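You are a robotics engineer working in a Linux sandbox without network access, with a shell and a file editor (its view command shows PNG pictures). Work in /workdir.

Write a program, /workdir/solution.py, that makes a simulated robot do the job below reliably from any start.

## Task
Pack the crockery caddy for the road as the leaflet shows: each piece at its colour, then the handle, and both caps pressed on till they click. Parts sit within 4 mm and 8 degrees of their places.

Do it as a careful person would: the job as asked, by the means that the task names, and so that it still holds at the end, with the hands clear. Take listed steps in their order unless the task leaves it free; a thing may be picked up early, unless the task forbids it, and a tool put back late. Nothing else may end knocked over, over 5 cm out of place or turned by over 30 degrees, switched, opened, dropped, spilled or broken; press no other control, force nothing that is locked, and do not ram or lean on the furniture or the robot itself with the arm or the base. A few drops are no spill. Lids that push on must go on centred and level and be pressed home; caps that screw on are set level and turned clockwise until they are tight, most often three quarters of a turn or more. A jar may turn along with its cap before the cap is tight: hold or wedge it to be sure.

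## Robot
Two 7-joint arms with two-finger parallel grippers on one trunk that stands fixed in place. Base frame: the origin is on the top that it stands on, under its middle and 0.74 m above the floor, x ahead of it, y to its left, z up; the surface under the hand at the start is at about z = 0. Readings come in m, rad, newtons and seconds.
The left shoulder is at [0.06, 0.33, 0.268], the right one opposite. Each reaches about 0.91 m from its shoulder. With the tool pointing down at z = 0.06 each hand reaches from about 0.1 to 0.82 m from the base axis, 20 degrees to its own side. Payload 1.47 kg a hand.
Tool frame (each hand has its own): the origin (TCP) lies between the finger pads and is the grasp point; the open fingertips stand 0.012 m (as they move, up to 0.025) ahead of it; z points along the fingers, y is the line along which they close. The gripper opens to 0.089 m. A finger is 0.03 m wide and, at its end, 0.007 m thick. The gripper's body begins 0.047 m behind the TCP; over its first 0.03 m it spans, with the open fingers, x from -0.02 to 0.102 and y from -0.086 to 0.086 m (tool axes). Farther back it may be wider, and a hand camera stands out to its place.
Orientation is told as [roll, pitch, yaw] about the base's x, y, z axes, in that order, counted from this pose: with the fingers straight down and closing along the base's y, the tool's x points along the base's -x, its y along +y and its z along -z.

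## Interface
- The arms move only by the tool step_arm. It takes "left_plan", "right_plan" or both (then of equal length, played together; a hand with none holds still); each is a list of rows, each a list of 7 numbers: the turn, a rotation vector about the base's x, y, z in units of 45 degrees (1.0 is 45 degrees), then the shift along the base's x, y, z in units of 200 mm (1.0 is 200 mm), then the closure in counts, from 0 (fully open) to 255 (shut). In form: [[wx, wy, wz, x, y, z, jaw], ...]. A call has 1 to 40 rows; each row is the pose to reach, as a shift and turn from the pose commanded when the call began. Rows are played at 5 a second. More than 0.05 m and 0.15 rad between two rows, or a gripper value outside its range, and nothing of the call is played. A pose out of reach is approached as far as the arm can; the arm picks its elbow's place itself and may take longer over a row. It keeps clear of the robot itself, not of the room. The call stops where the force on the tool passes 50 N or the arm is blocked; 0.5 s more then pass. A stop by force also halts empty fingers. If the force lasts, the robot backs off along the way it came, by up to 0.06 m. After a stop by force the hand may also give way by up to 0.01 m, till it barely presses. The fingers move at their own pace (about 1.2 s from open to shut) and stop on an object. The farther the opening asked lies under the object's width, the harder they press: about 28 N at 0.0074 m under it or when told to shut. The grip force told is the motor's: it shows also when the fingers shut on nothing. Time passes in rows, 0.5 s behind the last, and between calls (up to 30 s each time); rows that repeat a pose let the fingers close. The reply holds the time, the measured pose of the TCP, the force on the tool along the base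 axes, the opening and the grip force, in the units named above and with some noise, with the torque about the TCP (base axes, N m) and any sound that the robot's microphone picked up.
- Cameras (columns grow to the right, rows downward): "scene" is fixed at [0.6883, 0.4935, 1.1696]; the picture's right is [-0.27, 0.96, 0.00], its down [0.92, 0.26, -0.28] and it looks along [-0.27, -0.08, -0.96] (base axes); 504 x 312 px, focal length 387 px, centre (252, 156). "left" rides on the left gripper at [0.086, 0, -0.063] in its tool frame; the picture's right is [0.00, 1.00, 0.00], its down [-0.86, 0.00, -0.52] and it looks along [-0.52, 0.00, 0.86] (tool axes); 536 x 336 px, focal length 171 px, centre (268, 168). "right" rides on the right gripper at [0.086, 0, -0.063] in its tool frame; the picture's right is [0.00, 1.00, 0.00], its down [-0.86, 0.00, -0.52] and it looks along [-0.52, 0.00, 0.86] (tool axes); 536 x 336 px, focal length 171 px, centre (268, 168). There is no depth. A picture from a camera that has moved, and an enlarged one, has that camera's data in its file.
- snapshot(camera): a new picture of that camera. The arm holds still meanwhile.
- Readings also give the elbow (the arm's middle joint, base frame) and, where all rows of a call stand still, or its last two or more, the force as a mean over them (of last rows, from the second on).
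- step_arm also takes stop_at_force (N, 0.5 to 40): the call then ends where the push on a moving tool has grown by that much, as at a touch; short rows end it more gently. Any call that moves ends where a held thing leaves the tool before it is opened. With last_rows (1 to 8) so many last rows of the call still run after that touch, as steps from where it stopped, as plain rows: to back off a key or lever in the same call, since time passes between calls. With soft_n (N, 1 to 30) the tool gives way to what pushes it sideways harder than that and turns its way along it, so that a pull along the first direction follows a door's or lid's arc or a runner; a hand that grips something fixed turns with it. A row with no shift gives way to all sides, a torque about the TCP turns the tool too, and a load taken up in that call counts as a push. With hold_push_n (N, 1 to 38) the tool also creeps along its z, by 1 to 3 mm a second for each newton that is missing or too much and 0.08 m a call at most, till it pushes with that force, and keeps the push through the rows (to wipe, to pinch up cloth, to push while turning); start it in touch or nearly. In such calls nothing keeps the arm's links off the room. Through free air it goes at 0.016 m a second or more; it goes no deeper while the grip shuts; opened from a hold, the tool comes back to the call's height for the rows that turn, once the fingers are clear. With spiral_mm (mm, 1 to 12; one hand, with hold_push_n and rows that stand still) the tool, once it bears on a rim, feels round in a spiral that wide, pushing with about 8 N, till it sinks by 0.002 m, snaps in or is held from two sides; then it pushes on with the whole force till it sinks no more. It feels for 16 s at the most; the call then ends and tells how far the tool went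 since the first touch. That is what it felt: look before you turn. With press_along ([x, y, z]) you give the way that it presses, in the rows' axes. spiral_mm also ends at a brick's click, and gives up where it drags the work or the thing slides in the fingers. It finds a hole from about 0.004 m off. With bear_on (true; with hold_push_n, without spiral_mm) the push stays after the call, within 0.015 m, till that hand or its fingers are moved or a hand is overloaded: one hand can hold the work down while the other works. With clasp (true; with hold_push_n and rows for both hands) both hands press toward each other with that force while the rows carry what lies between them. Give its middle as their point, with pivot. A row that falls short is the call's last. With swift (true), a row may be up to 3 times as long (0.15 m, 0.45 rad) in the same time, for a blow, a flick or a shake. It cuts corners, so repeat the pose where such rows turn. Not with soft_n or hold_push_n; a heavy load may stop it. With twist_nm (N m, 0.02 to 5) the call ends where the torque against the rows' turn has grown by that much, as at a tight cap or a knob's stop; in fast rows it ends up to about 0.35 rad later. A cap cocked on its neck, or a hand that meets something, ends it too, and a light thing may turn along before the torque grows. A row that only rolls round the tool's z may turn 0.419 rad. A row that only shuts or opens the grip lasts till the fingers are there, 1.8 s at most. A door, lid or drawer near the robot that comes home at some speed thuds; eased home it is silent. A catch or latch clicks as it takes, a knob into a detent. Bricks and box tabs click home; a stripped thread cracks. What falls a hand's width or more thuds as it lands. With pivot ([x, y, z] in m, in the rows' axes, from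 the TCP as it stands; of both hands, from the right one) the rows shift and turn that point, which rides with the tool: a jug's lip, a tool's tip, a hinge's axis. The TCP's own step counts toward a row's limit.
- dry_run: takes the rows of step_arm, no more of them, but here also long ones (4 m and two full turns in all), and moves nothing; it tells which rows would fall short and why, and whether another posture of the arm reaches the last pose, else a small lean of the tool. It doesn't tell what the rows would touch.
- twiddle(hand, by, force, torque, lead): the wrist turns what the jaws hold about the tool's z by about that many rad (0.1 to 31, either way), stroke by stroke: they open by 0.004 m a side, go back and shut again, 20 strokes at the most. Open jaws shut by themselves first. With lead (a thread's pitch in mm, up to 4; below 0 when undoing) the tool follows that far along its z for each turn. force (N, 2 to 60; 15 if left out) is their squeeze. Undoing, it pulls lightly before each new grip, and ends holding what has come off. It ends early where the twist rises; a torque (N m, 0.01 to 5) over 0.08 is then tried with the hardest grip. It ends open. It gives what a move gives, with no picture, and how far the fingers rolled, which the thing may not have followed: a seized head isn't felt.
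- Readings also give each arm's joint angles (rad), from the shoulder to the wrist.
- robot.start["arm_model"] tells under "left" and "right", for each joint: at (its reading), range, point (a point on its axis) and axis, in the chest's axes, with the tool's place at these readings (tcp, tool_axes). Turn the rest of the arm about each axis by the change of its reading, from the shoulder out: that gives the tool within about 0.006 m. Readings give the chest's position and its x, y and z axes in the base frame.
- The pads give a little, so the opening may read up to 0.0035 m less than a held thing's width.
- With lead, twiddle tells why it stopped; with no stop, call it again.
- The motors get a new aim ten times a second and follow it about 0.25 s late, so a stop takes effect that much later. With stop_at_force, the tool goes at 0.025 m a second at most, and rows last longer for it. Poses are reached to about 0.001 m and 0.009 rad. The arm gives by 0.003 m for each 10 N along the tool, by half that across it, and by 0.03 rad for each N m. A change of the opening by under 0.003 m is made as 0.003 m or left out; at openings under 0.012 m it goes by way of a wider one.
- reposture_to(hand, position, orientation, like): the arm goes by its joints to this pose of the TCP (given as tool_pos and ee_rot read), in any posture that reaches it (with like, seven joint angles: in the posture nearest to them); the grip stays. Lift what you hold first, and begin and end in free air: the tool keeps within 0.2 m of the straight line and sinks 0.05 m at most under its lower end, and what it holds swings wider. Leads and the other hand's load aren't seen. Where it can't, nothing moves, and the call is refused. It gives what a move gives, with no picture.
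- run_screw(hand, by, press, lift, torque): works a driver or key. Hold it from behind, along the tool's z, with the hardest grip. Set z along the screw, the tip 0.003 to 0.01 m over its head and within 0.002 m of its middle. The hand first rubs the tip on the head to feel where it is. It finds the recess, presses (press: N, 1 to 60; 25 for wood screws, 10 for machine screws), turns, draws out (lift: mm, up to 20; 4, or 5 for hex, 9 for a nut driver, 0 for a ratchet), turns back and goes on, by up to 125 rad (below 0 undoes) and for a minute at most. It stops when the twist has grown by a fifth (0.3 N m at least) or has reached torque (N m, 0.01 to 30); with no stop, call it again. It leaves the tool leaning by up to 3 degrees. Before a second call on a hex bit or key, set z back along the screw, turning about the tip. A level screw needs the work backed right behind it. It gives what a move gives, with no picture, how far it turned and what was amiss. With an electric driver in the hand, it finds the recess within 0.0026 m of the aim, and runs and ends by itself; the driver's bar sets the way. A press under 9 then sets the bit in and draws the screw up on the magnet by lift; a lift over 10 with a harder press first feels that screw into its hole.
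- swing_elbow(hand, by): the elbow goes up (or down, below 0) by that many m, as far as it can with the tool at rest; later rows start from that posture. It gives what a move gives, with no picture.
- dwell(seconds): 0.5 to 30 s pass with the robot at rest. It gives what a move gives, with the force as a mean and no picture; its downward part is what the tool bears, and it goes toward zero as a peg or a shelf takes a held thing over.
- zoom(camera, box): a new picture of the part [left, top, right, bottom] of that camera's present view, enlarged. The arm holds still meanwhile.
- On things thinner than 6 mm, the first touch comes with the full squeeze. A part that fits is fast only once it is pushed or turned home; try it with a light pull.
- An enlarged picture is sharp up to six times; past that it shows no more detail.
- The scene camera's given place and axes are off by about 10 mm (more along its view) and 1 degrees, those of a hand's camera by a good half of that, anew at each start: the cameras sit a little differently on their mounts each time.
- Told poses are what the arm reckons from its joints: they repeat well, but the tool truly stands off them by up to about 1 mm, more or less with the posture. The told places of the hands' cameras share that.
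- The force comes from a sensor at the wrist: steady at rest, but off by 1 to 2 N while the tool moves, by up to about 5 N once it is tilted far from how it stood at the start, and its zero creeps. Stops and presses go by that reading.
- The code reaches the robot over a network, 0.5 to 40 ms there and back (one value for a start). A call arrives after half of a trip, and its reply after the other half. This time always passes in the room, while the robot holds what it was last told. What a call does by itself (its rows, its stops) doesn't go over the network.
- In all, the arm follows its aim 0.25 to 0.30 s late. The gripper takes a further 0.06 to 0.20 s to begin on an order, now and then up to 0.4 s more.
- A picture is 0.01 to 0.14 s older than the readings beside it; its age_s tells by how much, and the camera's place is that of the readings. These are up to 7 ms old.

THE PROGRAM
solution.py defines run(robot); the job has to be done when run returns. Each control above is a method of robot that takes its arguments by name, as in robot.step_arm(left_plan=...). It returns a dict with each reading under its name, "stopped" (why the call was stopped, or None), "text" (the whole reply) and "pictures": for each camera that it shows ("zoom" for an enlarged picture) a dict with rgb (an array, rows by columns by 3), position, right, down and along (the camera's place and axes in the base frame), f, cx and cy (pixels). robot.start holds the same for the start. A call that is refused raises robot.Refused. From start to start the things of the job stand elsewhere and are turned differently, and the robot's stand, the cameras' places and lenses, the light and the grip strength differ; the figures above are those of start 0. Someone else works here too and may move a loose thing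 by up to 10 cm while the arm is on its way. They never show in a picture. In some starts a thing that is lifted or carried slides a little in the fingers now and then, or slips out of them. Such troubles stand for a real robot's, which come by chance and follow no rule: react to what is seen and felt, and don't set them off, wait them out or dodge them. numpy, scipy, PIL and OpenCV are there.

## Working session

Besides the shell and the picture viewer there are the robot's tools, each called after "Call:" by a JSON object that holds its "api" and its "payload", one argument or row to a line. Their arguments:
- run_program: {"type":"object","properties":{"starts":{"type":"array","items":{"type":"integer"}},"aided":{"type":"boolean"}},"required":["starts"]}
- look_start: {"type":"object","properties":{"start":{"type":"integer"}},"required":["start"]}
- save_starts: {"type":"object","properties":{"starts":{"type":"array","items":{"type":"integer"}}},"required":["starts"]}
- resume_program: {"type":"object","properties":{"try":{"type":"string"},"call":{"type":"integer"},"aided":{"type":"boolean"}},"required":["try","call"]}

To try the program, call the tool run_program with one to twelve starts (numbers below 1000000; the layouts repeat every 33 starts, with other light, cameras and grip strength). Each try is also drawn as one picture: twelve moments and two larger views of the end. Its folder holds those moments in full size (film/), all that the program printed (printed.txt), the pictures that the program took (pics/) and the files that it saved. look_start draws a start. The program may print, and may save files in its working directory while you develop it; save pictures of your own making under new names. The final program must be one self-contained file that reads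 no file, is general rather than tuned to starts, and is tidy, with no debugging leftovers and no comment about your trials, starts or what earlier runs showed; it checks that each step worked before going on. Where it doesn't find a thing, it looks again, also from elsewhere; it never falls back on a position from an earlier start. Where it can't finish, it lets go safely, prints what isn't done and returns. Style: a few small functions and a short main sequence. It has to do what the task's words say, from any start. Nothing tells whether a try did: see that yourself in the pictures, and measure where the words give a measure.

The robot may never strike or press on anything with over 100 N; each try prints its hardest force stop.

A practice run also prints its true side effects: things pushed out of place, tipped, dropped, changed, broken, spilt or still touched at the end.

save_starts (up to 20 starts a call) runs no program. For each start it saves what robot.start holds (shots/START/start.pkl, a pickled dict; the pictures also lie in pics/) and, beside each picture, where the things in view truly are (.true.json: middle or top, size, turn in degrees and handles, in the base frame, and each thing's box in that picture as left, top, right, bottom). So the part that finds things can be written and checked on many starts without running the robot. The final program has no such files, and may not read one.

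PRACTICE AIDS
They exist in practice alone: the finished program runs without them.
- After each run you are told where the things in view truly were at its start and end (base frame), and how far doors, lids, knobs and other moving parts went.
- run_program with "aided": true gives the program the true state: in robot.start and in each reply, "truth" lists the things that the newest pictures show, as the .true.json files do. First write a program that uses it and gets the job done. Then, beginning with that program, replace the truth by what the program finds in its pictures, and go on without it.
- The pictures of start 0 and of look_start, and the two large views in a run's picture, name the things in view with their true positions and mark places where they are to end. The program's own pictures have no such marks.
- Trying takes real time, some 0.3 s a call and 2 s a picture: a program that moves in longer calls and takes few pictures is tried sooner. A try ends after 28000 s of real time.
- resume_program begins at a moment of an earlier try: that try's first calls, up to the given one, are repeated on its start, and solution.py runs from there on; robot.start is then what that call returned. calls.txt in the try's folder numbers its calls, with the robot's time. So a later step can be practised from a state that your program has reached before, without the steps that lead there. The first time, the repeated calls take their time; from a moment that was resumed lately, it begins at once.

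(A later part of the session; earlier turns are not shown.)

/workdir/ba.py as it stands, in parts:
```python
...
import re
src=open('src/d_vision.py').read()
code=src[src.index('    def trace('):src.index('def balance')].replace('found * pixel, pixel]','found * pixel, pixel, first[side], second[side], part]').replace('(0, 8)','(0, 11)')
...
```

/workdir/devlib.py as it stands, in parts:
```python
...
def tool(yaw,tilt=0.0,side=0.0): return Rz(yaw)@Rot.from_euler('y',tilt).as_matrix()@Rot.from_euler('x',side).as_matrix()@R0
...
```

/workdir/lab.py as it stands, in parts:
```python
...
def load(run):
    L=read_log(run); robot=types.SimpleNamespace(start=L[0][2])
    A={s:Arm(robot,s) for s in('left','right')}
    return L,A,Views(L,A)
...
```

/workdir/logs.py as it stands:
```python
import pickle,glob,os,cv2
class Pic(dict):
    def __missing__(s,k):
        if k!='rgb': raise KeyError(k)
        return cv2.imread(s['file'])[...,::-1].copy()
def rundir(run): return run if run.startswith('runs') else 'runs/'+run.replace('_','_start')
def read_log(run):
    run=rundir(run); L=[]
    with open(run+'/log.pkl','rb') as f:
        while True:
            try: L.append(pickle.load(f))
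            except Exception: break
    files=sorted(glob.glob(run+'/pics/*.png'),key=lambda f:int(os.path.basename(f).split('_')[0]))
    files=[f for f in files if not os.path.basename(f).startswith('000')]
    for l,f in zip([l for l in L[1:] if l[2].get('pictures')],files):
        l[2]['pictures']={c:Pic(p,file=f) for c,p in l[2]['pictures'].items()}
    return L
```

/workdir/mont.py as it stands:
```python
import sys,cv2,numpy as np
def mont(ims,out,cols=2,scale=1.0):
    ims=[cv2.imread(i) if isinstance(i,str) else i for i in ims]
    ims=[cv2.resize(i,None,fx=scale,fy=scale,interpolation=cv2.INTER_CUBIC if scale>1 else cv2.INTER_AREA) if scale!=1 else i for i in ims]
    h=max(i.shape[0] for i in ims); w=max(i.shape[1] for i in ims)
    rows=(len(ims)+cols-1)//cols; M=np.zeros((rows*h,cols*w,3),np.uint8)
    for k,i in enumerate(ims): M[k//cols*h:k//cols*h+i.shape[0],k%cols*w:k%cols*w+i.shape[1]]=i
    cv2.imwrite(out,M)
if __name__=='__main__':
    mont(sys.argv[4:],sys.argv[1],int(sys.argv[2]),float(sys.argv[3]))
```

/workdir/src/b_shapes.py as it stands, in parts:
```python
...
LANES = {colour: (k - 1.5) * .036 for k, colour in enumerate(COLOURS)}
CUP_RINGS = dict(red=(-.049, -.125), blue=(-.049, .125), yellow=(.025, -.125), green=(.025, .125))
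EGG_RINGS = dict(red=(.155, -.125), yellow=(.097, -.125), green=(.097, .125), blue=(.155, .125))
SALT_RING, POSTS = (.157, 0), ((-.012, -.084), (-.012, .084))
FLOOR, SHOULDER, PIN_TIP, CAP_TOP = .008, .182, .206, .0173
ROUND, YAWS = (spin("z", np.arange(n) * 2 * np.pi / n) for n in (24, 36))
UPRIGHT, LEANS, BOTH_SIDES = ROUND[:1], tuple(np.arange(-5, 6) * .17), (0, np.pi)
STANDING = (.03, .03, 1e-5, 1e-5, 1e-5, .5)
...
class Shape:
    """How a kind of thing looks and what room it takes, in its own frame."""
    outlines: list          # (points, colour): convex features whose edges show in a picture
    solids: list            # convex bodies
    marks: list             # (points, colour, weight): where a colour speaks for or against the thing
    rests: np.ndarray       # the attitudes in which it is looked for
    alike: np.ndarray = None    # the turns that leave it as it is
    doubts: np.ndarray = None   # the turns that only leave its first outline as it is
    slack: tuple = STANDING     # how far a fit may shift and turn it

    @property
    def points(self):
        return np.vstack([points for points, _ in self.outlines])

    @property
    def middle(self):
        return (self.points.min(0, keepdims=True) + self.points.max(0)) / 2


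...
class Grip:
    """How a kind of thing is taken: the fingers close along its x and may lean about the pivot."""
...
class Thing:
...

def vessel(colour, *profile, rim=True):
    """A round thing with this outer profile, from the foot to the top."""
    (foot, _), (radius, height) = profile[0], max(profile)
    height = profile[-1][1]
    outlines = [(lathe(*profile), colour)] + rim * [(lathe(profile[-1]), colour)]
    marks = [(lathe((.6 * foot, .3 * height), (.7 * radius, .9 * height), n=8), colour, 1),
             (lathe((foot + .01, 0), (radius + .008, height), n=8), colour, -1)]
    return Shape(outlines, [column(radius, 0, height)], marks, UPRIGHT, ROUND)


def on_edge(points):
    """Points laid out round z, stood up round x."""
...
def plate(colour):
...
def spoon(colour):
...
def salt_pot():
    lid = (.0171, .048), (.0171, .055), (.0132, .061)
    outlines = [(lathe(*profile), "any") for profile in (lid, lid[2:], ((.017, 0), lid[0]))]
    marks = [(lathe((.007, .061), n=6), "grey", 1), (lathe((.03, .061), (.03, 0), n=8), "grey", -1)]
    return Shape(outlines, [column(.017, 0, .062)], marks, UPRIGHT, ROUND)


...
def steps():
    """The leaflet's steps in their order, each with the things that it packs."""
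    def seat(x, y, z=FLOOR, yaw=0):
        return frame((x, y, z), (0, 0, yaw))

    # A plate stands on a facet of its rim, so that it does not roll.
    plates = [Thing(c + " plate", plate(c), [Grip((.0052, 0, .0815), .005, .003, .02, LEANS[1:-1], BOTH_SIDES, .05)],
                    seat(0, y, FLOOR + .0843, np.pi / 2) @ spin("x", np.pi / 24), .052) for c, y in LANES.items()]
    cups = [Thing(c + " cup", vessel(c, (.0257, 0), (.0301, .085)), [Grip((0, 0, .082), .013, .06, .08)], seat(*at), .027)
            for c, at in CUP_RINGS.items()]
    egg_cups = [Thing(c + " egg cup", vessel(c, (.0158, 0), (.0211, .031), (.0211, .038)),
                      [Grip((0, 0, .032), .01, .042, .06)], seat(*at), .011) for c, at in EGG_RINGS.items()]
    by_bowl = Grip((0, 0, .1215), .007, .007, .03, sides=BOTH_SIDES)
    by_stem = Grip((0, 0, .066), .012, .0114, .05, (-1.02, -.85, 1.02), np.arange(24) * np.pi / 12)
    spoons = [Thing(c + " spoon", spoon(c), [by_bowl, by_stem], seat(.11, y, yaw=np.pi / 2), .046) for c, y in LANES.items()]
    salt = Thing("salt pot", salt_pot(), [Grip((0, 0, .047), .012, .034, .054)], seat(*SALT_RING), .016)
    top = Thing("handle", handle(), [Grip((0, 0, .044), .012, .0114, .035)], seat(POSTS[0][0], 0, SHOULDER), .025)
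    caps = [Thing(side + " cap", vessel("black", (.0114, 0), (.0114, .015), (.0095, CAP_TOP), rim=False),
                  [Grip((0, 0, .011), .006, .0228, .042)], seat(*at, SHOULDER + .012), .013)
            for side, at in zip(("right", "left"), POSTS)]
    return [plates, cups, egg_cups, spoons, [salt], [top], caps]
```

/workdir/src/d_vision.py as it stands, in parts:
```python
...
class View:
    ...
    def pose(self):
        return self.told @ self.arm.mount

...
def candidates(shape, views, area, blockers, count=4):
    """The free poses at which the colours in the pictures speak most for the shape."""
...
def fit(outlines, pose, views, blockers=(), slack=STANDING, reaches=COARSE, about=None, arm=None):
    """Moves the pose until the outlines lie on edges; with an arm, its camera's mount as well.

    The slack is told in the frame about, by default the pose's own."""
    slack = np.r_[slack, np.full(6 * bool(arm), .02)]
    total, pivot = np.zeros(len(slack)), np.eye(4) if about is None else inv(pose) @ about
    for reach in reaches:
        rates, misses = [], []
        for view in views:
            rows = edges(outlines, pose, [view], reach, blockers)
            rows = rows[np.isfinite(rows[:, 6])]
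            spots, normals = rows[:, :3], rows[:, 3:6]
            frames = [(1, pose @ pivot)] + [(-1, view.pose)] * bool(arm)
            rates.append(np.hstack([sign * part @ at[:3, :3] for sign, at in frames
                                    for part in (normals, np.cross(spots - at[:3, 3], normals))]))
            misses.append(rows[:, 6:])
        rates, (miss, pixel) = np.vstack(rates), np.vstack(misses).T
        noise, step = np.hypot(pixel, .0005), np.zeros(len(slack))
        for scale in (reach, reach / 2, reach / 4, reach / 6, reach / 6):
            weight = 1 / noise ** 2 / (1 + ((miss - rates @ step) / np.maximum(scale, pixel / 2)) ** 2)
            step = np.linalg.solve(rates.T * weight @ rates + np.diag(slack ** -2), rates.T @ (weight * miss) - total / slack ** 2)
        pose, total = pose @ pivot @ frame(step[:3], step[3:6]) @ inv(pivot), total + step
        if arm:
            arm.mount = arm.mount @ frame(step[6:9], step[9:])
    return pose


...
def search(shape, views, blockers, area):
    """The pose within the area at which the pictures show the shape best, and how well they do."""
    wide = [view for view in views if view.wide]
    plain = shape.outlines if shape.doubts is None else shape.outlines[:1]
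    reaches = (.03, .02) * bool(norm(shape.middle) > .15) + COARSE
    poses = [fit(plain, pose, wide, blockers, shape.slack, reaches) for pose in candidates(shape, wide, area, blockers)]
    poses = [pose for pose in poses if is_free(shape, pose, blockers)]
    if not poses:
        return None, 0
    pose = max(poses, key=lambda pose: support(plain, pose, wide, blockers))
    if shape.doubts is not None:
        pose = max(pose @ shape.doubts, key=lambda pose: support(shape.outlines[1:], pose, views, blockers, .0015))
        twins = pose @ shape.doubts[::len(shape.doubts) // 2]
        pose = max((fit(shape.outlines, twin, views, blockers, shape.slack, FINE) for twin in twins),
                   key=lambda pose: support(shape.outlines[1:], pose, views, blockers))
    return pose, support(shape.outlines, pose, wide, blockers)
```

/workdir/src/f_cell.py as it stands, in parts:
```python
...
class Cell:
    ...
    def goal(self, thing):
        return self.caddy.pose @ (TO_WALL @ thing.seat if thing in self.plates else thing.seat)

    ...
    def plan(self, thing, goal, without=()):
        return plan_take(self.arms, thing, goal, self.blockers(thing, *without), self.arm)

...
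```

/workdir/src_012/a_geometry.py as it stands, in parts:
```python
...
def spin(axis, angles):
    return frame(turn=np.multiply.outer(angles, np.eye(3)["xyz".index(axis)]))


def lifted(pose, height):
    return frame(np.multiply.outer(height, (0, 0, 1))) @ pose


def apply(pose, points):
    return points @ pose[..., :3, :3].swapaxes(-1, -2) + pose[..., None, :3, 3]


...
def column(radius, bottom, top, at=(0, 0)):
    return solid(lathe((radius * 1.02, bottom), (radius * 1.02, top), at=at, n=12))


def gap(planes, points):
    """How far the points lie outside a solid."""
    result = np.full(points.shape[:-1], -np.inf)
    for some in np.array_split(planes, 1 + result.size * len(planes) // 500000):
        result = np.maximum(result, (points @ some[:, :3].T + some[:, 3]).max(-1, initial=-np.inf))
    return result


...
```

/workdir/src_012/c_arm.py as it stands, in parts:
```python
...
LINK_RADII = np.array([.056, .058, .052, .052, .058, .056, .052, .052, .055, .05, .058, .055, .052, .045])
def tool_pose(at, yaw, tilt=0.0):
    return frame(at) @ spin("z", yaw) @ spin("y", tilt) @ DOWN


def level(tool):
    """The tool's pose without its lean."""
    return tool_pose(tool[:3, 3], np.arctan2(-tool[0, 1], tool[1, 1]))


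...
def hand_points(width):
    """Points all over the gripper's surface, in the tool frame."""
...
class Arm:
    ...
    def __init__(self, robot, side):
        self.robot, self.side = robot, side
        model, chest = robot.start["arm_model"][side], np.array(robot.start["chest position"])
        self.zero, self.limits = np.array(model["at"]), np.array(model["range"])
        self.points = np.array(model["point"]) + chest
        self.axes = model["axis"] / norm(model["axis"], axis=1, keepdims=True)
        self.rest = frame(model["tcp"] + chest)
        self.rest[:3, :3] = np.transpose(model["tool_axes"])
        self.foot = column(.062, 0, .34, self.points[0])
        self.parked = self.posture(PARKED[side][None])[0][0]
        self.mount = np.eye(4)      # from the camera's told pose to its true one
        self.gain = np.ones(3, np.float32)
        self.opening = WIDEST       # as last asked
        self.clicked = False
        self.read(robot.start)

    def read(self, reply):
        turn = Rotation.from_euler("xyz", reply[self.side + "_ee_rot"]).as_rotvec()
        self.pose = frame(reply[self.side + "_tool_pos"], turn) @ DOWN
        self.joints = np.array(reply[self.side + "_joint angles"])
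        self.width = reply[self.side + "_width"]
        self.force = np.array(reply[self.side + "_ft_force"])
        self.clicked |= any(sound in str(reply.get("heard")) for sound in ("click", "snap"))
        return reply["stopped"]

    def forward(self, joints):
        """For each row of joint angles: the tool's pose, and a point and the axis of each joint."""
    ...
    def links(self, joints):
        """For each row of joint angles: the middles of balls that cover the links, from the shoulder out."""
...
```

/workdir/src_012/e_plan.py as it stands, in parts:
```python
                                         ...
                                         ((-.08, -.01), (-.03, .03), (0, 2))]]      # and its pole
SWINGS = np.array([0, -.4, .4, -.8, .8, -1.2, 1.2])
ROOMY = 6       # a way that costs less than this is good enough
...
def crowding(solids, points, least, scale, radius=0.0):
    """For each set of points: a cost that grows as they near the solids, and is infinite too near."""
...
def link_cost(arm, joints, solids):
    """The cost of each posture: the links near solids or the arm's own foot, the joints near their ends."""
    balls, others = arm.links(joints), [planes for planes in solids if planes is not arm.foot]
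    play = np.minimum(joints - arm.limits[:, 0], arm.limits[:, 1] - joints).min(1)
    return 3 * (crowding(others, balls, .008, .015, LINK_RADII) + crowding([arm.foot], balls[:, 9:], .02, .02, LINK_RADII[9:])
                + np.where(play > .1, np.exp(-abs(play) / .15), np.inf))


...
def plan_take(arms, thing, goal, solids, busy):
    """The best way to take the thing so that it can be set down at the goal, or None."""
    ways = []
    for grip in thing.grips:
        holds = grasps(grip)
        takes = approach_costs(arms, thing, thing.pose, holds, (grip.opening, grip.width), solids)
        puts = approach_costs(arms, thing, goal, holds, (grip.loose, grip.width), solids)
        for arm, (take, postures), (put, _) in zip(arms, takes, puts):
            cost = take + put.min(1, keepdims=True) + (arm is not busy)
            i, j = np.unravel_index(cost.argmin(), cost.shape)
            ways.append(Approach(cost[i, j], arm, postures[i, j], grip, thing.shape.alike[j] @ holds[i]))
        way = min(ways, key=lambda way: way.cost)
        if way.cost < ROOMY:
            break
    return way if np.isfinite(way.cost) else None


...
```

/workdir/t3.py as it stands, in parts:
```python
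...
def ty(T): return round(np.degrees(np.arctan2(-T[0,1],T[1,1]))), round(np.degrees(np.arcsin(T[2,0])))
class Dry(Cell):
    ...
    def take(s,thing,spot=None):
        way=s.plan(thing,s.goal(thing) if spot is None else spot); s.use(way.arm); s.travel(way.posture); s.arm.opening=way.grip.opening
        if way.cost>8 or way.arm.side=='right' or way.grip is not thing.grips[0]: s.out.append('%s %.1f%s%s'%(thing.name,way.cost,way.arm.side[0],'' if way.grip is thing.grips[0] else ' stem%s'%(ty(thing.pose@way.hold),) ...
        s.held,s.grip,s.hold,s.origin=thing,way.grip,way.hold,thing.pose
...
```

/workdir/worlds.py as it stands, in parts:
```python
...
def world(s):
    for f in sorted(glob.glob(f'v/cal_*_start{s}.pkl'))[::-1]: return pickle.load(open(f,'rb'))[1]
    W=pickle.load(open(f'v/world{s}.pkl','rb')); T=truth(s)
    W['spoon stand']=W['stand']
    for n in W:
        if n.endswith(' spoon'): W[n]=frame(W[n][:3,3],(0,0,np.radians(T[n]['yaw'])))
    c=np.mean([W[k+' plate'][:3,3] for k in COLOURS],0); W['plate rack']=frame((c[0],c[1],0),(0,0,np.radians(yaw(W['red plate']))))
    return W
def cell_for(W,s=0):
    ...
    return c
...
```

View /workdir/runs/013_start15/film.png

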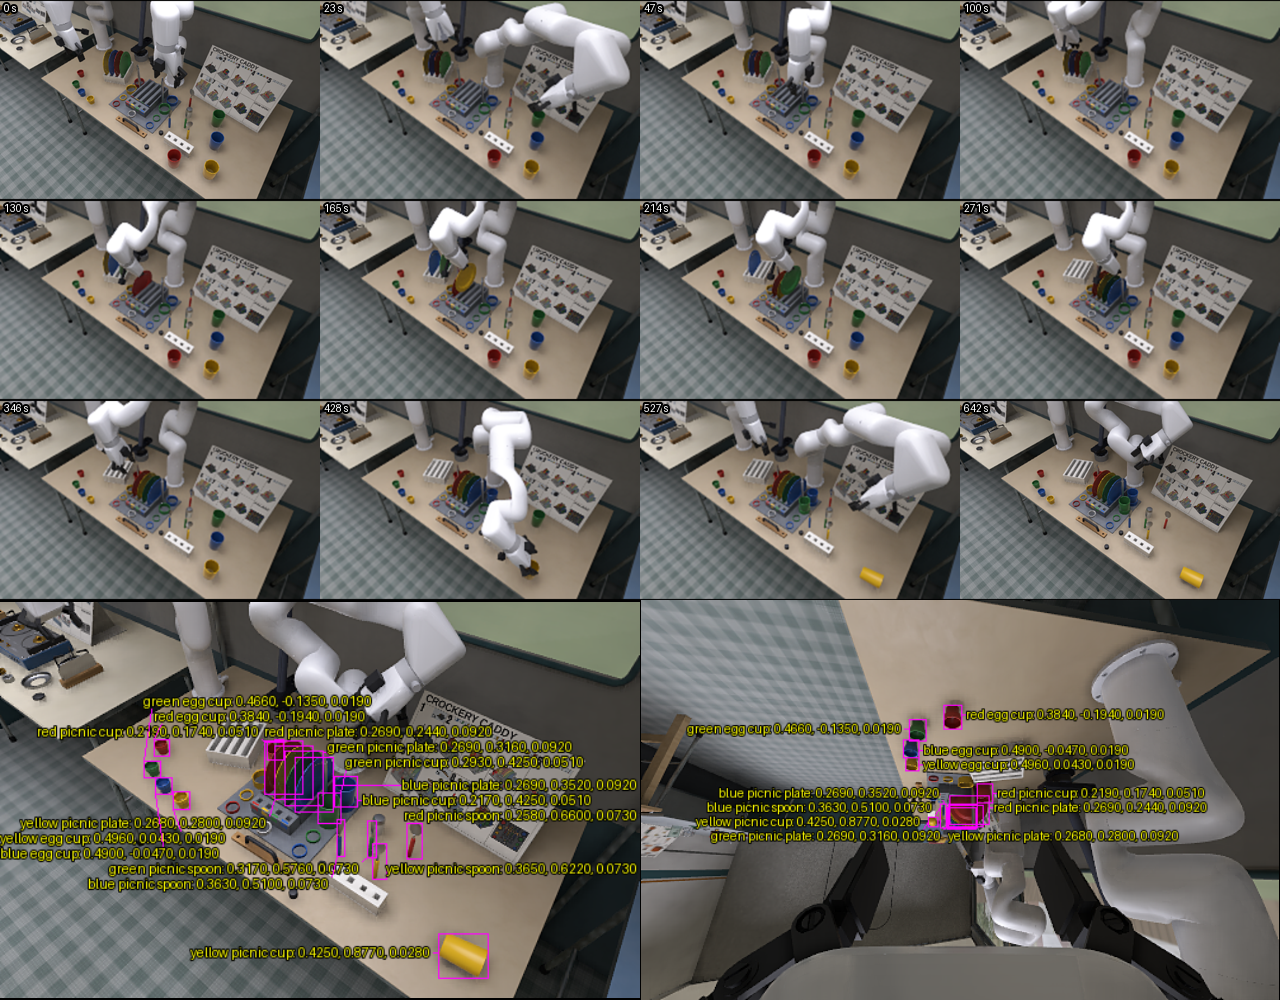

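```bash
cd /workdir && cat > selfd.py <<'E'
from lab import *
rows=[]
H=hand_points(.08)
for d in sorted(glob.glob('runs/01[123]_start*')):
    if not os.path.exists(d+'/log.pkl'): continue
    L,A,V=load(d)
    for i,l in enumerate(L):
        r=l[2]
        if 'clock' not in r or l[0] not in('step_arm','reposture_to'): continue
        s='left' if 'left_plan' in l[1] else 'right' if 'right_plan' in l[1] else l[1]['hand']
        a=A[s]; q=np.array(r[s+'_joint angles']); B=a.links(q[None])[0]; T=a.forward(q[None])[0][0]
        P=apply(T,H)
        dh=(norm(P[:,None]-B[None,:5],axis=2)-LINK_RADII[:5]).min(0)
        db=(norm(B[9:,None]-B[None,:5],axis=2)-LINK_RADII[:5]-LINK_RADII[9:,None]).min()
        rows.append((dh.min(),db,gap(a.foot,P).min(),(gap(a.foot,B[9:])-LINK_RADII[9:]).min(),d[5:],i,'body' in str(r['stopped']),q))
for k in range(4):
    print(k); seen=set()
    for x in sorted(rows,key=lambda x:x[k]):
        key=(x[4],x[5]//15,x[6])
        if key in seen: continue
        seen.add(key); print('  ',np.round(x[:4],3),*x[4:7],np.round(x[7],2))
        if len(seen)>5: break
print([x for x in rows if x[6]])
E
python selfd.py
```

```text
0
   [0.006 0.049 0.042 0.085] 011_start6 394 False [-1.8  -1.03  0.44  2.65  0.62  1.92  0.54]
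   [0.009 0.051 0.044 0.087] 011_start5 318 False [-1.85 -0.88  0.42  2.63  0.64  1.97  0.48]
   [0.01  0.051 0.044 0.087] 011_start9 438 False [-1.84 -0.88  0.41  2.63  0.63  1.96  0.49]
   [0.01  0.051 0.044 0.088] 012_start9 284 False [-1.84 -0.87  0.42  2.62  0.62  1.96  0.48]
   [0.01  0.051 0.044 0.087] 013_start9 290 False [-1.84 -0.87  0.41  2.62  0.63  1.97  0.49]
   [0.01  0.053 0.033 0.07 ] 013_start15 491 True [-1.81 -0.86  0.18  2.64  0.66  2.03  0.69]
1
   [0.047 0.026 0.047 0.037] 013_start11 286 False [-1.59 -0.95  0.79  2.98  0.86  1.38  0.33]
   [0.047 0.027 0.046 0.038] 012_start11 282 False [-1.59 -0.94  0.8   2.98  0.85  1.38  0.34]
   [0.042 0.028 0.041 0.031] 011_start6 391 False [-1.77 -0.86  0.76  2.98  0.9   1.44  0.38]
   [0.035 0.035 0.041 0.045] 011_start11 409 False [-1.62 -1.04  0.74  2.94  0.81  1.53  0.34]
   [0.037 0.036 0.041 0.042] 011_start11 394 False [-1.57 -1.01  0.7   2.95  0.78  1.5   0.38]
   [0.031 0.038 0.018 0.037] 012_start4 588 False [-2.49 -1.11  0.67  2.95  0.49  1.37  2.3 ]
2
   [0.031 0.038 0.018 0.037] 012_start4 588 False [-2.49 -1.11  0.67  2.95  0.49  1.37  2.3 ]
   [0.083 0.109 0.019 0.053] 011_start4 885 False [ 1.26 -1.32 -0.43  2.76 -0.52  1.82 -0.56]
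   [0.098 0.138 0.019 0.06 ] 013_start4 777 False [ 1.3  -1.25 -0.38  2.6  -0.46  1.9  -0.58]
   [0.095 0.134 0.02  0.06 ] 013_start4 784 False [ 1.29 -1.26 -0.38  2.62 -0.47  1.89 -0.57]
   [0.096 0.135 0.02  0.06 ] 012_start4 738 False [ 1.28 -1.25 -0.39  2.62 -0.46  1.88 -0.58]
   [0.094 0.132 0.02  0.06 ] 011_start4 881 False [ 1.28 -1.26 -0.39  2.64 -0.47  1.87 -0.57]
3
   [0.098 0.053 0.054 0.026] 011_start11 444 False [-0.76 -0.76  0.    3.05  0.22  1.02  0.69]
   [0.042 0.028 0.041 0.031] 011_start6 391 False [-1.77 -0.86  0.76  2.98  0.9   1.44  0.38]
   [0.047 0.026 0.047 0.037] 013_start11 286 False [-1.59 -0.95  0.79  2.98  0.86  1.38  0.33]
   [0.031 0.038 0.018 0.037] 012_start4 588 False [-2.49 -1.11  0.67  2.95  0.49  1.37  2.3 ]
   [0.065 0.039 0.07  0.038] 011_start7 603 False [-1.71 -1.05  0.62  2.96  0.57  1.2  -2.45]
   [0.047 0.027 0.046 0.038] 012_start11 282 False [-1.59 -0.94  0.8   2.98  0.85  1.38  0.34]
[(np.float64(0.010236841037746074), np.float64(0.05258910076557814), np.float64(0.03267538721537988), np.float64(0.07007696908665915), '013_start15', 491, True, array([-1.808, -0.855,  0.183,  2.644,  0.658,  2.033,  0.693])), (np.float64(0.010692206891994523), np.float64(0.055233010724191164), np.float64(0.03252600278360179), np.float64(0.06995511329651381), '013_start15', 494, True, array([-1.953, -0.867,  0.265,  2.587,  0.667,  2.129,  0.63 ]))]
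```

```bash
cd /workdir && cat > selfd2.py <<'E'
from lab import *
H=hand_points(.08)
for run,i in [('013_15',491),('013_15',494),('013_15',486),('011_6',394),('013_9',290),('011_5',318)]:
    L,A,V=load(run); r=L[i][2]; s='left'
    a=A[s]; q=np.array(r[s+'_joint angles']); B=a.links(q[None])[0]; T=a.forward(q[None])[0][0]
    P=apply(T,H); D=norm(P[:,None]-B[None,:5],axis=2)-LINK_RADII[:5]
    print(run,i,D.min(0),H[D.min(1).argmin()],T[:3,3],r[s+'_width'], norm(apply(T,np.array([[.075,0,-.085]]))-B[:5],axis=1)-LINK_RADII[:5])
E
python selfd2.py; grep -n -B3 -A3 "^ 29[0-9]" runs/013_start9/notes.txt | head -20
```

```text
013_15 491 [0.0102 0.0558 0.0914 0.156  0.2409] [ 0.016  -0.0605 -0.0146] [0.2103 0.4283 0.2912] 0.0803 [0.1097 0.1827 0.2116 0.2849 0.3715]
013_15 494 [0.0107 0.0493 0.0868 0.1455 0.2277] [ 0.0157 -0.056  -0.0046] [0.208  0.4301 0.3059] 0.0887 [0.1057 0.1727 0.2064 0.2756 0.3593]
013_15 486 [0.0146 0.0389 0.0824 0.1346 0.2138] [ 0.0157 -0.056  -0.0046] [0.2109 0.4287 0.317 ] 0.0143 [0.0993 0.16   0.1993 0.2642 0.3451]
011_6 394 [0.006  0.0726 0.1091 0.1816 0.2699] [-0.02  -0.082 -0.045] [0.2176 0.4286 0.2546] 0.0673 [0.1264 0.2042 0.2382 0.3116 0.3978]
013_9 290 [0.0101 0.07   0.1063 0.1773 0.2648] [-0.016  -0.0605 -0.0146] [0.2163 0.4296 0.2591] 0.0667 [0.1266 0.2012 0.2363 0.308  0.3929]
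011_5 318 [0.0091 0.0701 0.1065 0.1778 0.2655] [-0.02  -0.082 -0.045] [0.2169 0.4297 0.2582] 0.0672 [0.1263 0.2013 0.2367 0.3084 0.3933]
43- 284   hold [0.227 -0.563 -0.424] 0.345 [0.437 0.334] [0.386 0.406] 
44- 284   caddy [-0.065 -0.496 0.611] 0.767
45- 287   down [0.198 -0.086 -0.495] [0.6 -2.4 -1.3]
46: 290 yellow cup 2.252 left tilt -29.221
47: 299   there yellow cup [-0.677 0.990 0.000] 0.863
48- 302   width 59.700 60.000 [0.0 1.6 1.4]
49- 304   bias [-0.1 0.3 1.0] [0.076 0.061 -0.000] 0.676
50- 314   hold [0.314 -0.116 0.209] 0.000 [0.704 0.645] [0.728 0.685] 
```

```bash
cd /workdir && cat score.py; python score.py 013; grep -h "seated.*plate\|MISPL" runs/013_start9/notes.txt | cut -c1-150 | head -40
```

```text
"""Final offsets (mm) of the coloured things from the middles of their slots, with the caddy fitted to the cups, egg cups and spoons."""
import sys,glob,numpy as np
from logs import *
C=("red","yellow","green","blue"); LANE={c:(k-1.5)*.036 for k,c in enumerate(C)}
SEAT={}
for c,p in dict(red=(-.049,-.125),blue=(-.049,.125),yellow=(.025,-.125),green=(.025,.125)).items(): SEAT[c+' picnic cup']=p
for c,p in dict(red=(.155,-.125),yellow=(.097,-.125),green=(.097,.125),blue=(.155,.125)).items(): SEAT[c+' egg cup']=p
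for c in C: SEAT[c+' picnic spoon']=(.11,LANE[c]); SEAT[c+' picnic plate']=(0,LANE[c])
def measure(T):
    n=[k for k in SEAT if 'plate' not in k and k in T]; P=np.array([complex(*T[k][:2]) for k in n]); Q=np.array([complex(*SEAT[k]) for k in n])
    r=((P-P.mean())*(Q-Q.mean()).conj()).sum(); r/=abs(r)
    return {k:((complex(*T[k][:2])-P.mean())/r+Q.mean()-complex(*SEAT[k]))*1000 for k in SEAT if k in T}
if __name__=='__main__':
  for d in sorted(glob.glob(f'runs/{sys.argv[1]}_start*'),key=lambda d:int(d.split('start')[1])):
    T={};tilt={}
    for l in read_log(d):
        for t in l[2].get('truth',[]): T[t['name']]=t['centre']; tilt[t['name']]=t.get('tilt',0)
    if not T: continue
    o=measure(T)
    print(d.split('start')[1].rjust(3),' '.join('(%.1f %.1f|%.1f l%d)'%(o[k].real,o[k].imag,abs(o[k]),90-tilt[k]) for k in o if 'plate' in k),'others max %.1f'%max(abs(v) for k,v in o.items() if 'plate' not in k),'spoon tilt',[tilt[k] for k in o if 'spoon' in k])
  3 (0.7 -1.3|1.4 l1) (-2.2 -2.3|3.2 l2) (0.9 -2.3|2.4 l2) (-2.0 -2.3|3.0 l2) others max 1.3 spoon tilt [0, 0, 0, 0]
  4 (-0.3 -2.5|2.5 l1) (-1.1 -2.5|2.7 l1) (0.1 -2.3|2.3 l1) (-0.6 -2.2|2.3 l2) others max 1.5 spoon tilt [0, 0, 0, 0]
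  9 (-2.4 -1.9|3.1 l1) (-0.4 -1.9|1.9 l1) (0.7 -1.9|2.0 l1) (-2.2 -1.9|2.9 l0) others max 1.6 spoon tilt [0, 0, 0, 0]
 11 (0.3 -3.0|3.0 l2) (-0.6 -3.0|3.1 l2) (1.5 -3.0|3.4 l2) (0.7 -2.0|2.1 l1) others max 1.1 spoon tilt [0, 0, 0, 0]
 14 (-0.5 -1.9|2.0 l1) (-1.4 -2.9|3.3 l3) (0.7 -1.9|2.1 l1) (-0.2 -1.9|2.0 l1) others max 1.6 spoon tilt [0, 0, 0, 0]
 15 (145.7 -45.4|152.6 l1) (109.9 -77.5|134.5 l1) (74.4 -107.6|130.8 l1) (38.7 -138.6|143.9 l1) others max 553.5 spoon tilt [0, 0, 0, 0]
 16 (13.7 -46.0|48.0 l1) (4.7 -47.1|47.4 l1) (-5.3 -48.5|48.8 l1) (-12.4 -49.2|50.7 l1) others max 547.5 spoon tilt [0, 0, 0, 0]
 17 (-1.2 -3.1|3.3 l2) (-2.2 -3.1|3.8 l2) (-1.2 -2.1|2.4 l1) (-1.2 -2.1|2.4 l1) others max 1.6 spoon tilt [0, 0, 0, 0]
 228   seated red plate [-2.0 -1.4 -0.3] [1.6 0.9 -0.2] 0.096 0.896
 228   seated yellow plate [0.1 -1.5 -0.2] [0.7 -1.9 0.2] 0.357 0.805
 228   seated green plate [0.8 -2.2 -0.2] [0.974 0.416 0.259] 0.221 0.722
 228   seated blue plate [-2.0 -1.9 -0.5] [0.3 1.3 0.2] 0.298 0.886
 372   seated red plate [-2.0 -1.2 -0.5] [1.5 0.6 -0.1] 0.152 0.677
 372   seated yellow plate [0.3 -1.6 -0.2] [0.218 0.583 0.263] 0.337 0.703
 372   seated green plate [1.0 -2.8 -0.9] [0.760 -0.087 0.476] 0.224 0.702
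 372   seated blue plate [-1.7 -2.1 -0.5] [0.163 -0.336 0.163] 0.232 0.772
 515   seated red plate [-2.0 -1.4 -0.5] [1.7 -0.3 -0.1] 0.147 0.717
 515   seated yellow plate [0.3 -3.1 -0.1] [-0.587 0.302 0.834] 0.326 0.647
 515   seated green plate [0.8 -1.9 -0.1] [1.2 0.1 -0.0] 0.288 0.682
 515   seated blue plate [-1.7 -2.3 -1.1] [0.713 0.242 0.336] 0.220 0.731
 662   seated red plate [-2.2 -1.1 -0.5] [1.6 0.3 -0.3] 0.145 0.815
 662   seated yellow plate [0.0 -1.4 0.2] [0.855 0.087 0.159] 0.329 0.755
 662   seated green plate [0.5 -2.6 0.1] [0.695 0.099 0.141] 0.199 0.693
 662   seated blue plate [-2.0 -2.4 -0.7] [0.397 0.595 0.340] 0.325 0.832
 707   seated red plate [-2.2 -1.3 -0.3] [1.5 0.3 -0.4] 0.146 0.722
 707   seated yellow plate [-0.0 -2.2 0.2] [0.062 0.632 0.684] 0.282 0.588
 707   seated green plate [0.7 -1.8 0.1] [1.3 -0.1 0.1] 0.271 0.602
 707   seated blue plate [-2.1 -2.5 -1.3] [0.763 0.181 0.141] 0.295 0.726
 770   seated red plate [-1.9 -1.3 0.3] [1.7 -0.4 -0.3] 0.093 0.824
 770   seated yellow plate [0.4 -2.0 0.4] [0.476 0.771 0.291] 0.160 0.624
 770   seated green plate [1.0 -5.3 0.4] [-0.929 0.131 0.941] 0.169 0.632
 770 MISPLACED green plate
 770   seated blue plate [-1.9 -2.7 -0.9] [0.438 0.576 -0.001] 0.299 0.820
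 900   seated red plate [-1.8 -1.3 -0.4] [1.6 -0.2 -0.2] 0.138 0.725
 900   seated yellow plate [0.9 -1.9 0.1] [0.529 0.880 0.464] 0.330 0.717
 900   seated green plate [1.5 -0.5 0.4] [2.0 -0.3 -0.4] 0.246 0.657
 900   seated blue plate [-1.3 -2.0 -0.3] [0.231 -0.122 0.005] 0.326 0.765
```

```bash
cd /workdir && cp -r src src_013 && python - <<'E'
import re
def sub(f,a,b,n=1):
    s=open('src/'+f).read(); assert s.count(a)>=1,(f,a); assert n==0 or s.count(a)==n,(f,a,s.count(a)); open('src/'+f,'w').write(s.replace(a,b))
# shapes
sub('b_shapes.py','''    slack: tuple = STANDING     # how far a fit may shift and turn it
''','''    slack: tuple = STANDING     # how far a fit may shift and turn it
    falls: np.ndarray = None    # the attitudes in which it may lie on its side
''')
sub('b_shapes.py','''def vessel(colour, *profile, rim=True):
    """A round thing with this outer profile, from the foot to the top."""
    (foot, _), (radius, height) = profile[0], max(profile)
    height = profile[-1][1]
''','''def on_side(foot, belly, height):
    """The attitudes of a round thing that lies on its foot's edge and on its belly at that height."""
    slope = np.arctan2(belly - foot, height)
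    return lifted(YAWS @ spin("y", np.pi / 2 - slope), foot * np.cos(slope))


def vessel(colour, *profile, rim=True):
    """A round thing with this outer profile, from the foot to the top."""
    foot, radius, height = profile[0][0], profile[1][0], profile[-1][1]
''')
sub('b_shapes.py','''    return Shape(outlines, [column(radius, 0, height)], marks, UPRIGHT, ROUND)''',
'''    return Shape(outlines, [column(radius, 0, height)], marks, UPRIGHT, ROUND, falls=on_side(foot, *profile[1]) if rim else None)''')
sub('b_shapes.py','''marks, UPRIGHT, ROUND)


def handle''','''marks, UPRIGHT, ROUND, falls=on_side(.017, .017, .055))


def handle''')
s=open('src/b_shapes.py').read(); i=s.index('    # A plate stands on a facet')
s=s[:i]+'''    by_rim = [Grip((.0052, 0, .0815), bite, .003, .02, LEANS[k:-k], BOTH_SIDES, .05) for bite, k in [(.008, 3), (.005, 1)]]
    by_wall = [Grip((0, 0, .078), .02, .06, .08), Grip((0, 0, .082), .013, .06, .08)]
    by_band = [Grip((0, 0, .032), bite, .042, .06) for bite in (.016, .01)]
    by_lid = [Grip((0, 0, .047), bite, .034, .054) for bite in (.018, .012, .006)]
    by_bowl = Grip((0, 0, .1215), .007, .007, .03, sides=BOTH_SIDES)
    by_stem = Grip((0, 0, .066), .012, .0114, .05, (-1.02, -.85, 1.02), np.arange(24) * np.pi / 12)

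    # A plate stands on a facet of its rim, so that it does not roll.
    plates = [Thing(c + " plate", plate(c), by_rim, seat(0, y, FLOOR + .0843, np.pi / 2) @ spin("x", np.pi / 24), .052)
              for c, y in LANES.items()]
    cups = [Thing(c + " cup", vessel(c, (.0257, 0), (.0301, .085)), by_wall, seat(*at), .027) for c, at in CUP_RINGS.items()]
    egg_cups = [Thing(c + " egg cup", vessel(c, (.0158, 0), (.0211, .031), (.0211, .038)), by_band, seat(*at), .011)
                for c, at in EGG_RINGS.items()]
    spoons = [Thing(c + " spoon", spoon(c), [by_bowl, by_stem], seat(.11, y, yaw=np.pi / 2), .046) for c, y in LANES.items()]
    salt = Thing("salt pot", salt_pot(), by_lid, seat(*SALT_RING), .016)
    top = Thing("handle", handle(), [Grip((0, 0, .044), .018, .0114, .035)], seat(POSTS[0][0], 0, SHOULDER), .025)
    caps = [Thing(side + " cap", vessel("black", (.0114, 0), (.0114, .015), (.0095, CAP_TOP), rim=False),
                  [Grip((0, 0, .011), .006, .0228, .042)], seat(*at, SHOULDER + .012), .013)
            for side, at in zip(("right", "left"), POSTS)]
    return [plates, cups, egg_cups, spoons, [salt], [top], caps]
'''
open('src/b_shapes.py','w').write(s)
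# vision
sub('d_vision.py','''    The slack is told in the frame about, by default the pose's own."""''','''    The slack is told in the frame about, by default the pose's own without its lean."""''')
sub('d_vision.py','''np.eye(4) if about is None else inv(pose) @ about''','''inv(pose) @ (level(pose) if about is None else about)''')
sub('d_vision.py','''    poses = [fit(plain, pose, wide, blockers, shape.slack, reaches) for pose in candidates(shape, wide, area, blockers)]
''','''    poses = candidates(shape, wide, area, blockers)
    if shape.falls is not None:
        poses += candidates(replace(shape, rests=shape.falls), wide, area, blockers, 2)
    poses = [fit(plain, pose, wide, blockers, shape.slack, reaches) for pose in poses]
''')
sub('c_arm.py','''def level(tool):
    """The tool's pose without its lean."""
    return tool_pose(tool[:3, 3], np.arctan2(-tool[0, 1], tool[1, 1]))''','''def level(pose):
    """The pose without its lean, and with its z down."""
    return tool_pose(pose[:3, 3], np.arctan2(-pose[0, 1], pose[1, 1]))''')
# planning
sub('e_plan.py','''    for grip in thing.grips:
        holds''','''    for rank, grip in enumerate(thing.grips):
        holds''')
sub('e_plan.py','''+ (arm is not busy)''','''+ (arm is not busy) + 2 * rank''')
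E
cat > selfd3.py <<'E'
from lab import *
HB=np.array([[0,-.055,-.025],[0,.055,-.025],[.07,0,-.085]])
rows=[]
for d in sorted(glob.glob('runs/01[123]_start*')):
    if not os.path.exists(d+'/log.pkl'): continue
    L,A,V=load(d)
    for i,l in enumerate(L):
        r=l[2]
        if 'clock' not in r or l[0] not in('step_arm','reposture_to'): continue
        s='left' if 'left_plan' in l[1] else 'right' if 'right_plan' in l[1] else l[1]['hand']
        a=A[s]; q=np.array(r[s+'_joint angles']); B=a.links(q[None])[0]; T=a.forward(q[None])[0][0]
        rows.append(((norm(apply(T,HB)[:,None]-B[None,:3],axis=2)-LINK_RADII[:3]).min(),d[5:],i,'body' in str(r['stopped']),r[s+'_width']))
seen=set()
for x in sorted(rows):
    key=(x[1],x[2]//15,x[3])
    if key in seen: continue
    seen.add(key); print(round(x[0],4),*x[1:])
    if len(seen)>25: break
E
python selfd3.py
```

```text
0.0222 013_start15 491 True 0.0803
0.0222 013_start15 492 False 0.0803
0.0223 011_start5 318 False 0.0672
0.0225 011_start9 438 False 0.0667
0.0225 011_start6 394 False 0.0673
0.0225 013_start9 290 False 0.0667
0.0229 012_start9 284 False 0.0667
0.0238 012_start5 286 False 0.0672
0.0261 013_start15 495 False 0.0887
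0.0382 013_start11 289 False 0.0673
0.039 012_start11 285 False 0.0673
0.0469 011_start5 303 False 0.0596
0.048 011_start9 423 False 0.0593
0.0482 013_start9 278 False 0.0589
0.0489 012_start5 275 False 0.0591
0.0501 011_start6 379 False 0.0597
0.0517 011_start10 926 False 0.0229
0.053 011_start10 930 False 0.0229
0.0543 011_start11 413 False 0.0587
0.055 011_start11 397 False 0.0593
0.055 011_start11 381 False 0.0593
0.0563 011_start7 892 False 0.0229
0.0566 012_start12 289 False 0.0673
0.0582 011_start7 900 False 0.03
0.0599 012_start4 586 False 0.0304
0.0616 011_start11 373 False 0.0593
```

```bash
cd /workdir && python - <<'E'
def sub(f,a,b,n=1):
    s=open('src/'+f).read(); assert s.count(a)>=1,(f,a); assert n==0 or s.count(a)==n,(f,a,s.count(a)); open('src/'+f,'w').write(s.replace(a,b))
sub('e_plan.py','''    """The cost of each posture: the links near solids or the arm's own foot, the joints near their ends."""
    balls, others = arm.links(joints), [planes for planes in solids if planes is not arm.foot]
    play = np.minimum(joints - arm.limits[:, 0], arm.limits[:, 1] - joints).min(1)
    return 3 * (crowding(others, balls, .008, .015, LINK_RADII) + crowding([arm.foot], balls[:, 9:], .02, .02, LINK_RADII[9:])
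                + np.where(play > .1, np.exp(-abs(play) / .15), np.inf))
''','''    """The cost of each posture: the arm near solids or itself, near its joints' ends, or near where it was blocked."""
    balls, others = arm.links(joints), [planes for planes in solids if planes is not arm.foot]
    play = np.minimum(joints - arm.limits[:, 0], arm.limits[:, 1] - joints).min(1)
    fold = norm(apply(arm.forward(joints)[0], KNUCKLES)[:, :, None] - balls[:, None, :3], axis=3).min((1, 2))
    return 3 * (crowding(others, balls, .008, .015, LINK_RADII) + crowding([arm.foot], balls[:, 9:], .02, .02, LINK_RADII[9:])
                + np.where(play > .1, np.exp(-abs(play) / .15), np.inf) + np.exp((.095 - fold) / .01)
                + sum(2 * np.exp(-3 * norm(joints - blocked, axis=1) ** 2) for blocked in arm.blocked))
''')
sub('e_plan.py','''SWINGS = ''','''KNUCKLES = np.array([(0, -.055, -.025), (0, .055, -.025), (.07, 0, -.085)])     # and the camera, in the tool frame
SWINGS = ''')
sub('c_arm.py','''        self.clicked = False
''','''        self.clicked = False
        self.blocked = []           # postures in which it could not go on
''')
sub('c_arm.py','''        return reply["stopped"]
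''','''        if "blocked" in str(reply["stopped"]):
            self.blocked.append(self.joints)
        return reply["stopped"]
''')
s=open('t3.py').read()
s=s.replace("""'' if way.grip is thing.grips[0] else ' stem%s'%(ty(thing.pose@way.hold),)""","""'' if way.grip is thing.grips[0] else ' GRIP%d%s'%(thing.grips.index(way.grip),ty(thing.pose@way.hold),)""").replace("or way.arm.side=='right' ","or 'blue cup'==thing.name or 'salt' in thing.name or 'handle' in thing.name ")
open('t3.py','w').write(s)
E
export OMP_NUM_THREADS=1 OPENBLAS_NUM_THREADS=1; (timeout 570 python t3.py 5 9 4 > t3a.txt 2>&1 &) ; timeout 570 python t3.py 6 11 0; cat t3a.txt
```

```text
6 146 blue cup 4.9l; salt pot 5.3l; handle 1.7l; press 5.2r(-105, -10); left cap 8.6l; press 8.2l(-165, -10) 
11 148 blue cup 7.5l GRIP1(-147, -19); green cup 7.8l GRIP1(-118, -39); salt pot 5.7l; handle 1.6l; press 5.1r(-105, -10); press 8.2l(-165, -10) 
ASIDE red spoon [ 0.2  -0.02]
0 142 red spoon 16.8l GRIP1(-157, -49); blue cup 3.1l; salt pot 5.3l; handle 1.9l; press 5.1r(-105, -10); press 8.2l(-165, -10) 
ASIDE red spoon [0.22 0.56]
5 159 blue cup 4.0l; salt pot 5.3l; handle 3.0l; press 5.1r(-105, -10); left cap 8.9l; press 8.3l(-165, -10) 
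9 155 blue cup 3.3l; salt pot 5.4l; handle 3.1l; right cap 8.7l; press 5.1r(-105, -10); left cap 8.9l; press 8.3l(-165, -10) 
```

```bash
cd /workdir && cat > t7.py <<'E'
from worlds import *
def ty(T): return round(np.degrees(np.arctan2(-T[0,1],T[1,1]))), round(np.degrees(np.arcsin(T[2,0])))
for s in map(int,sys.argv[1:]):
    c=cell_for(world(s)); c.arm=c.arms[1]
    for t in c.parts[:8]:
        if 'cup' in t.name:
            out=[]
            for g in [Grip((0,0,.078),.02,.06,.08),Grip((0,0,.082),.022,.06,.08),Grip((0,0,.082),.018,.06,.08),Grip((0,0,.082),.013,.06,.08)]:
                w=c.plan(replace(t,grips=[g]),c.goal(t),[t]); out.append('%.1f%s%s'%(w.cost,w.arm.side[0],ty(t.pose@w.hold)) if w else None)
            print(s,t.name,*out,flush=True)
        t.pose=c.goal(t); t.packed=True
E
export OMP_NUM_THREADS=1 OPENBLAS_NUM_THREADS=1; cat t3a.txt | tail -2; (python t7.py 4 7 10 > t7a.txt &) ; python t7.py 11 6 1 3; cat t7a.txt
```

```text
5 159 blue cup 4.0l; salt pot 5.3l; handle 3.0l; press 5.1r(-105, -10); left cap 8.9l; press 8.3l(-165, -10) 
9 155 blue cup 3.3l; salt pot 5.4l; handle 3.1l; right cap 8.7l; press 5.1r(-105, -10); left cap 8.9l; press 8.3l(-165, -10) 
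11 red cup 2.0l(-49, -29) 2.0l(-49, -29) 1.7l(-49, -29) 1.5l(-49, -29)
11 blue cup None None 6.6l(-147, -19) 5.5l(-147, -19)
11 yellow cup 2.9l(-166, -39) 3.1l(-166, -39) 2.6l(-166, -39) 2.1l(-166, -39)
11 green cup 9.4l(-133, -39) 9.4l(-133, -39) None 5.8l(-118, -39)
6 red cup 3.5l(14, -29) 3.4l(14, -29) 3.1l(14, -29) 2.8l(164, -29)
6 blue cup 4.9l(-67, -29) 4.8l(-67, -29) 4.8l(-67, -29) 4.2l(-67, -29)
6 yellow cup 3.1l(146, -39) 3.3l(146, -39) 2.7l(146, -39) 2.2l(-154, -29)
6 green cup 3.7l(123, -39) 3.8l(123, -39) 3.3l(123, -39) 2.7l(123, -39)
1 red cup 2.1l(-80, -29) 2.0l(-80, -29) 1.8l(-80, -29) 1.5l(-80, -29)
1 blue cup 9.3l(156, -19) 9.3l(156, -19) 7.8l(156, -19) 6.2l(156, -19)
1 yellow cup 3.1l(134, -39) 3.2l(134, -39) 2.7l(134, -39) 2.2l(134, -39)
1 green cup 3.1l(-104, -39) 3.3l(-104, -39) 2.8l(-104, -39) 2.2l(-104, -29)
3 red cup 1.8l(-130, -29) 1.8l(-130, -29) 1.6l(-130, -29) 1.4l(-130, -29)
3 blue cup 4.6l(159, 39) 4.5l(159, 39) 4.0l(159, 29) 3.5l(159, 29)
3 yellow cup 3.1l(127, -29) 3.3l(127, -29) 2.7l(142, -29) 2.2l(142, -29)
3 green cup 3.0l(-57, -39) 3.2l(-57, -39) 2.7l(-57, -39) 2.2l(-72, -29)
4 red cup 2.5l(-64, -29) 2.5l(-64, -29) 2.3l(-64, -29) 2.1l(-64, -29)
4 blue cup 3.4l(-105, -39) 3.5l(-105, -39) 3.2l(-105, -39) 2.9l(-165, -39)
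4 yellow cup 3.3l(171, -39) 3.4l(171, -39) 2.9l(171, -39) 2.5l(171, -29)
4 green cup 3.3l(144, -39) 3.4l(144, -39) 2.9l(159, -39) 2.4l(144, -39)
7 red cup 2.1l(-33, -29) 2.1l(-33, -29) 1.9l(-33, -29) 1.7l(-33, -29)
7 blue cup 4.9l(142, 39) 4.9l(142, 39) 4.3l(142, 39) 3.7l(142, 39)
7 yellow cup 3.1l(113, -39) 3.3l(113, -39) 2.7l(143, -29) 2.2l(143, -29)
7 green cup 3.0l(-153, -39) 3.1l(-153, -39) 2.6l(-168, -39) 2.1l(-168, -39)
10 red cup 2.6l(127, -29) 2.5l(127, -29) 2.3l(127, -29) 2.1l(127, -29)
10 blue cup 4.7l(-35, 39) 4.7l(-35, 39) 4.2l(-35, 39) 3.5l(-35, 39)
10 yellow cup 3.0l(-123, -39) 3.2l(-123, -39) 2.7l(-123, -39) 2.1l(-168, -29)
10 green cup 3.0l(-155, -39) 3.2l(-155, -39) 2.7l(-155, -39) 2.2l(-155, -39)
```

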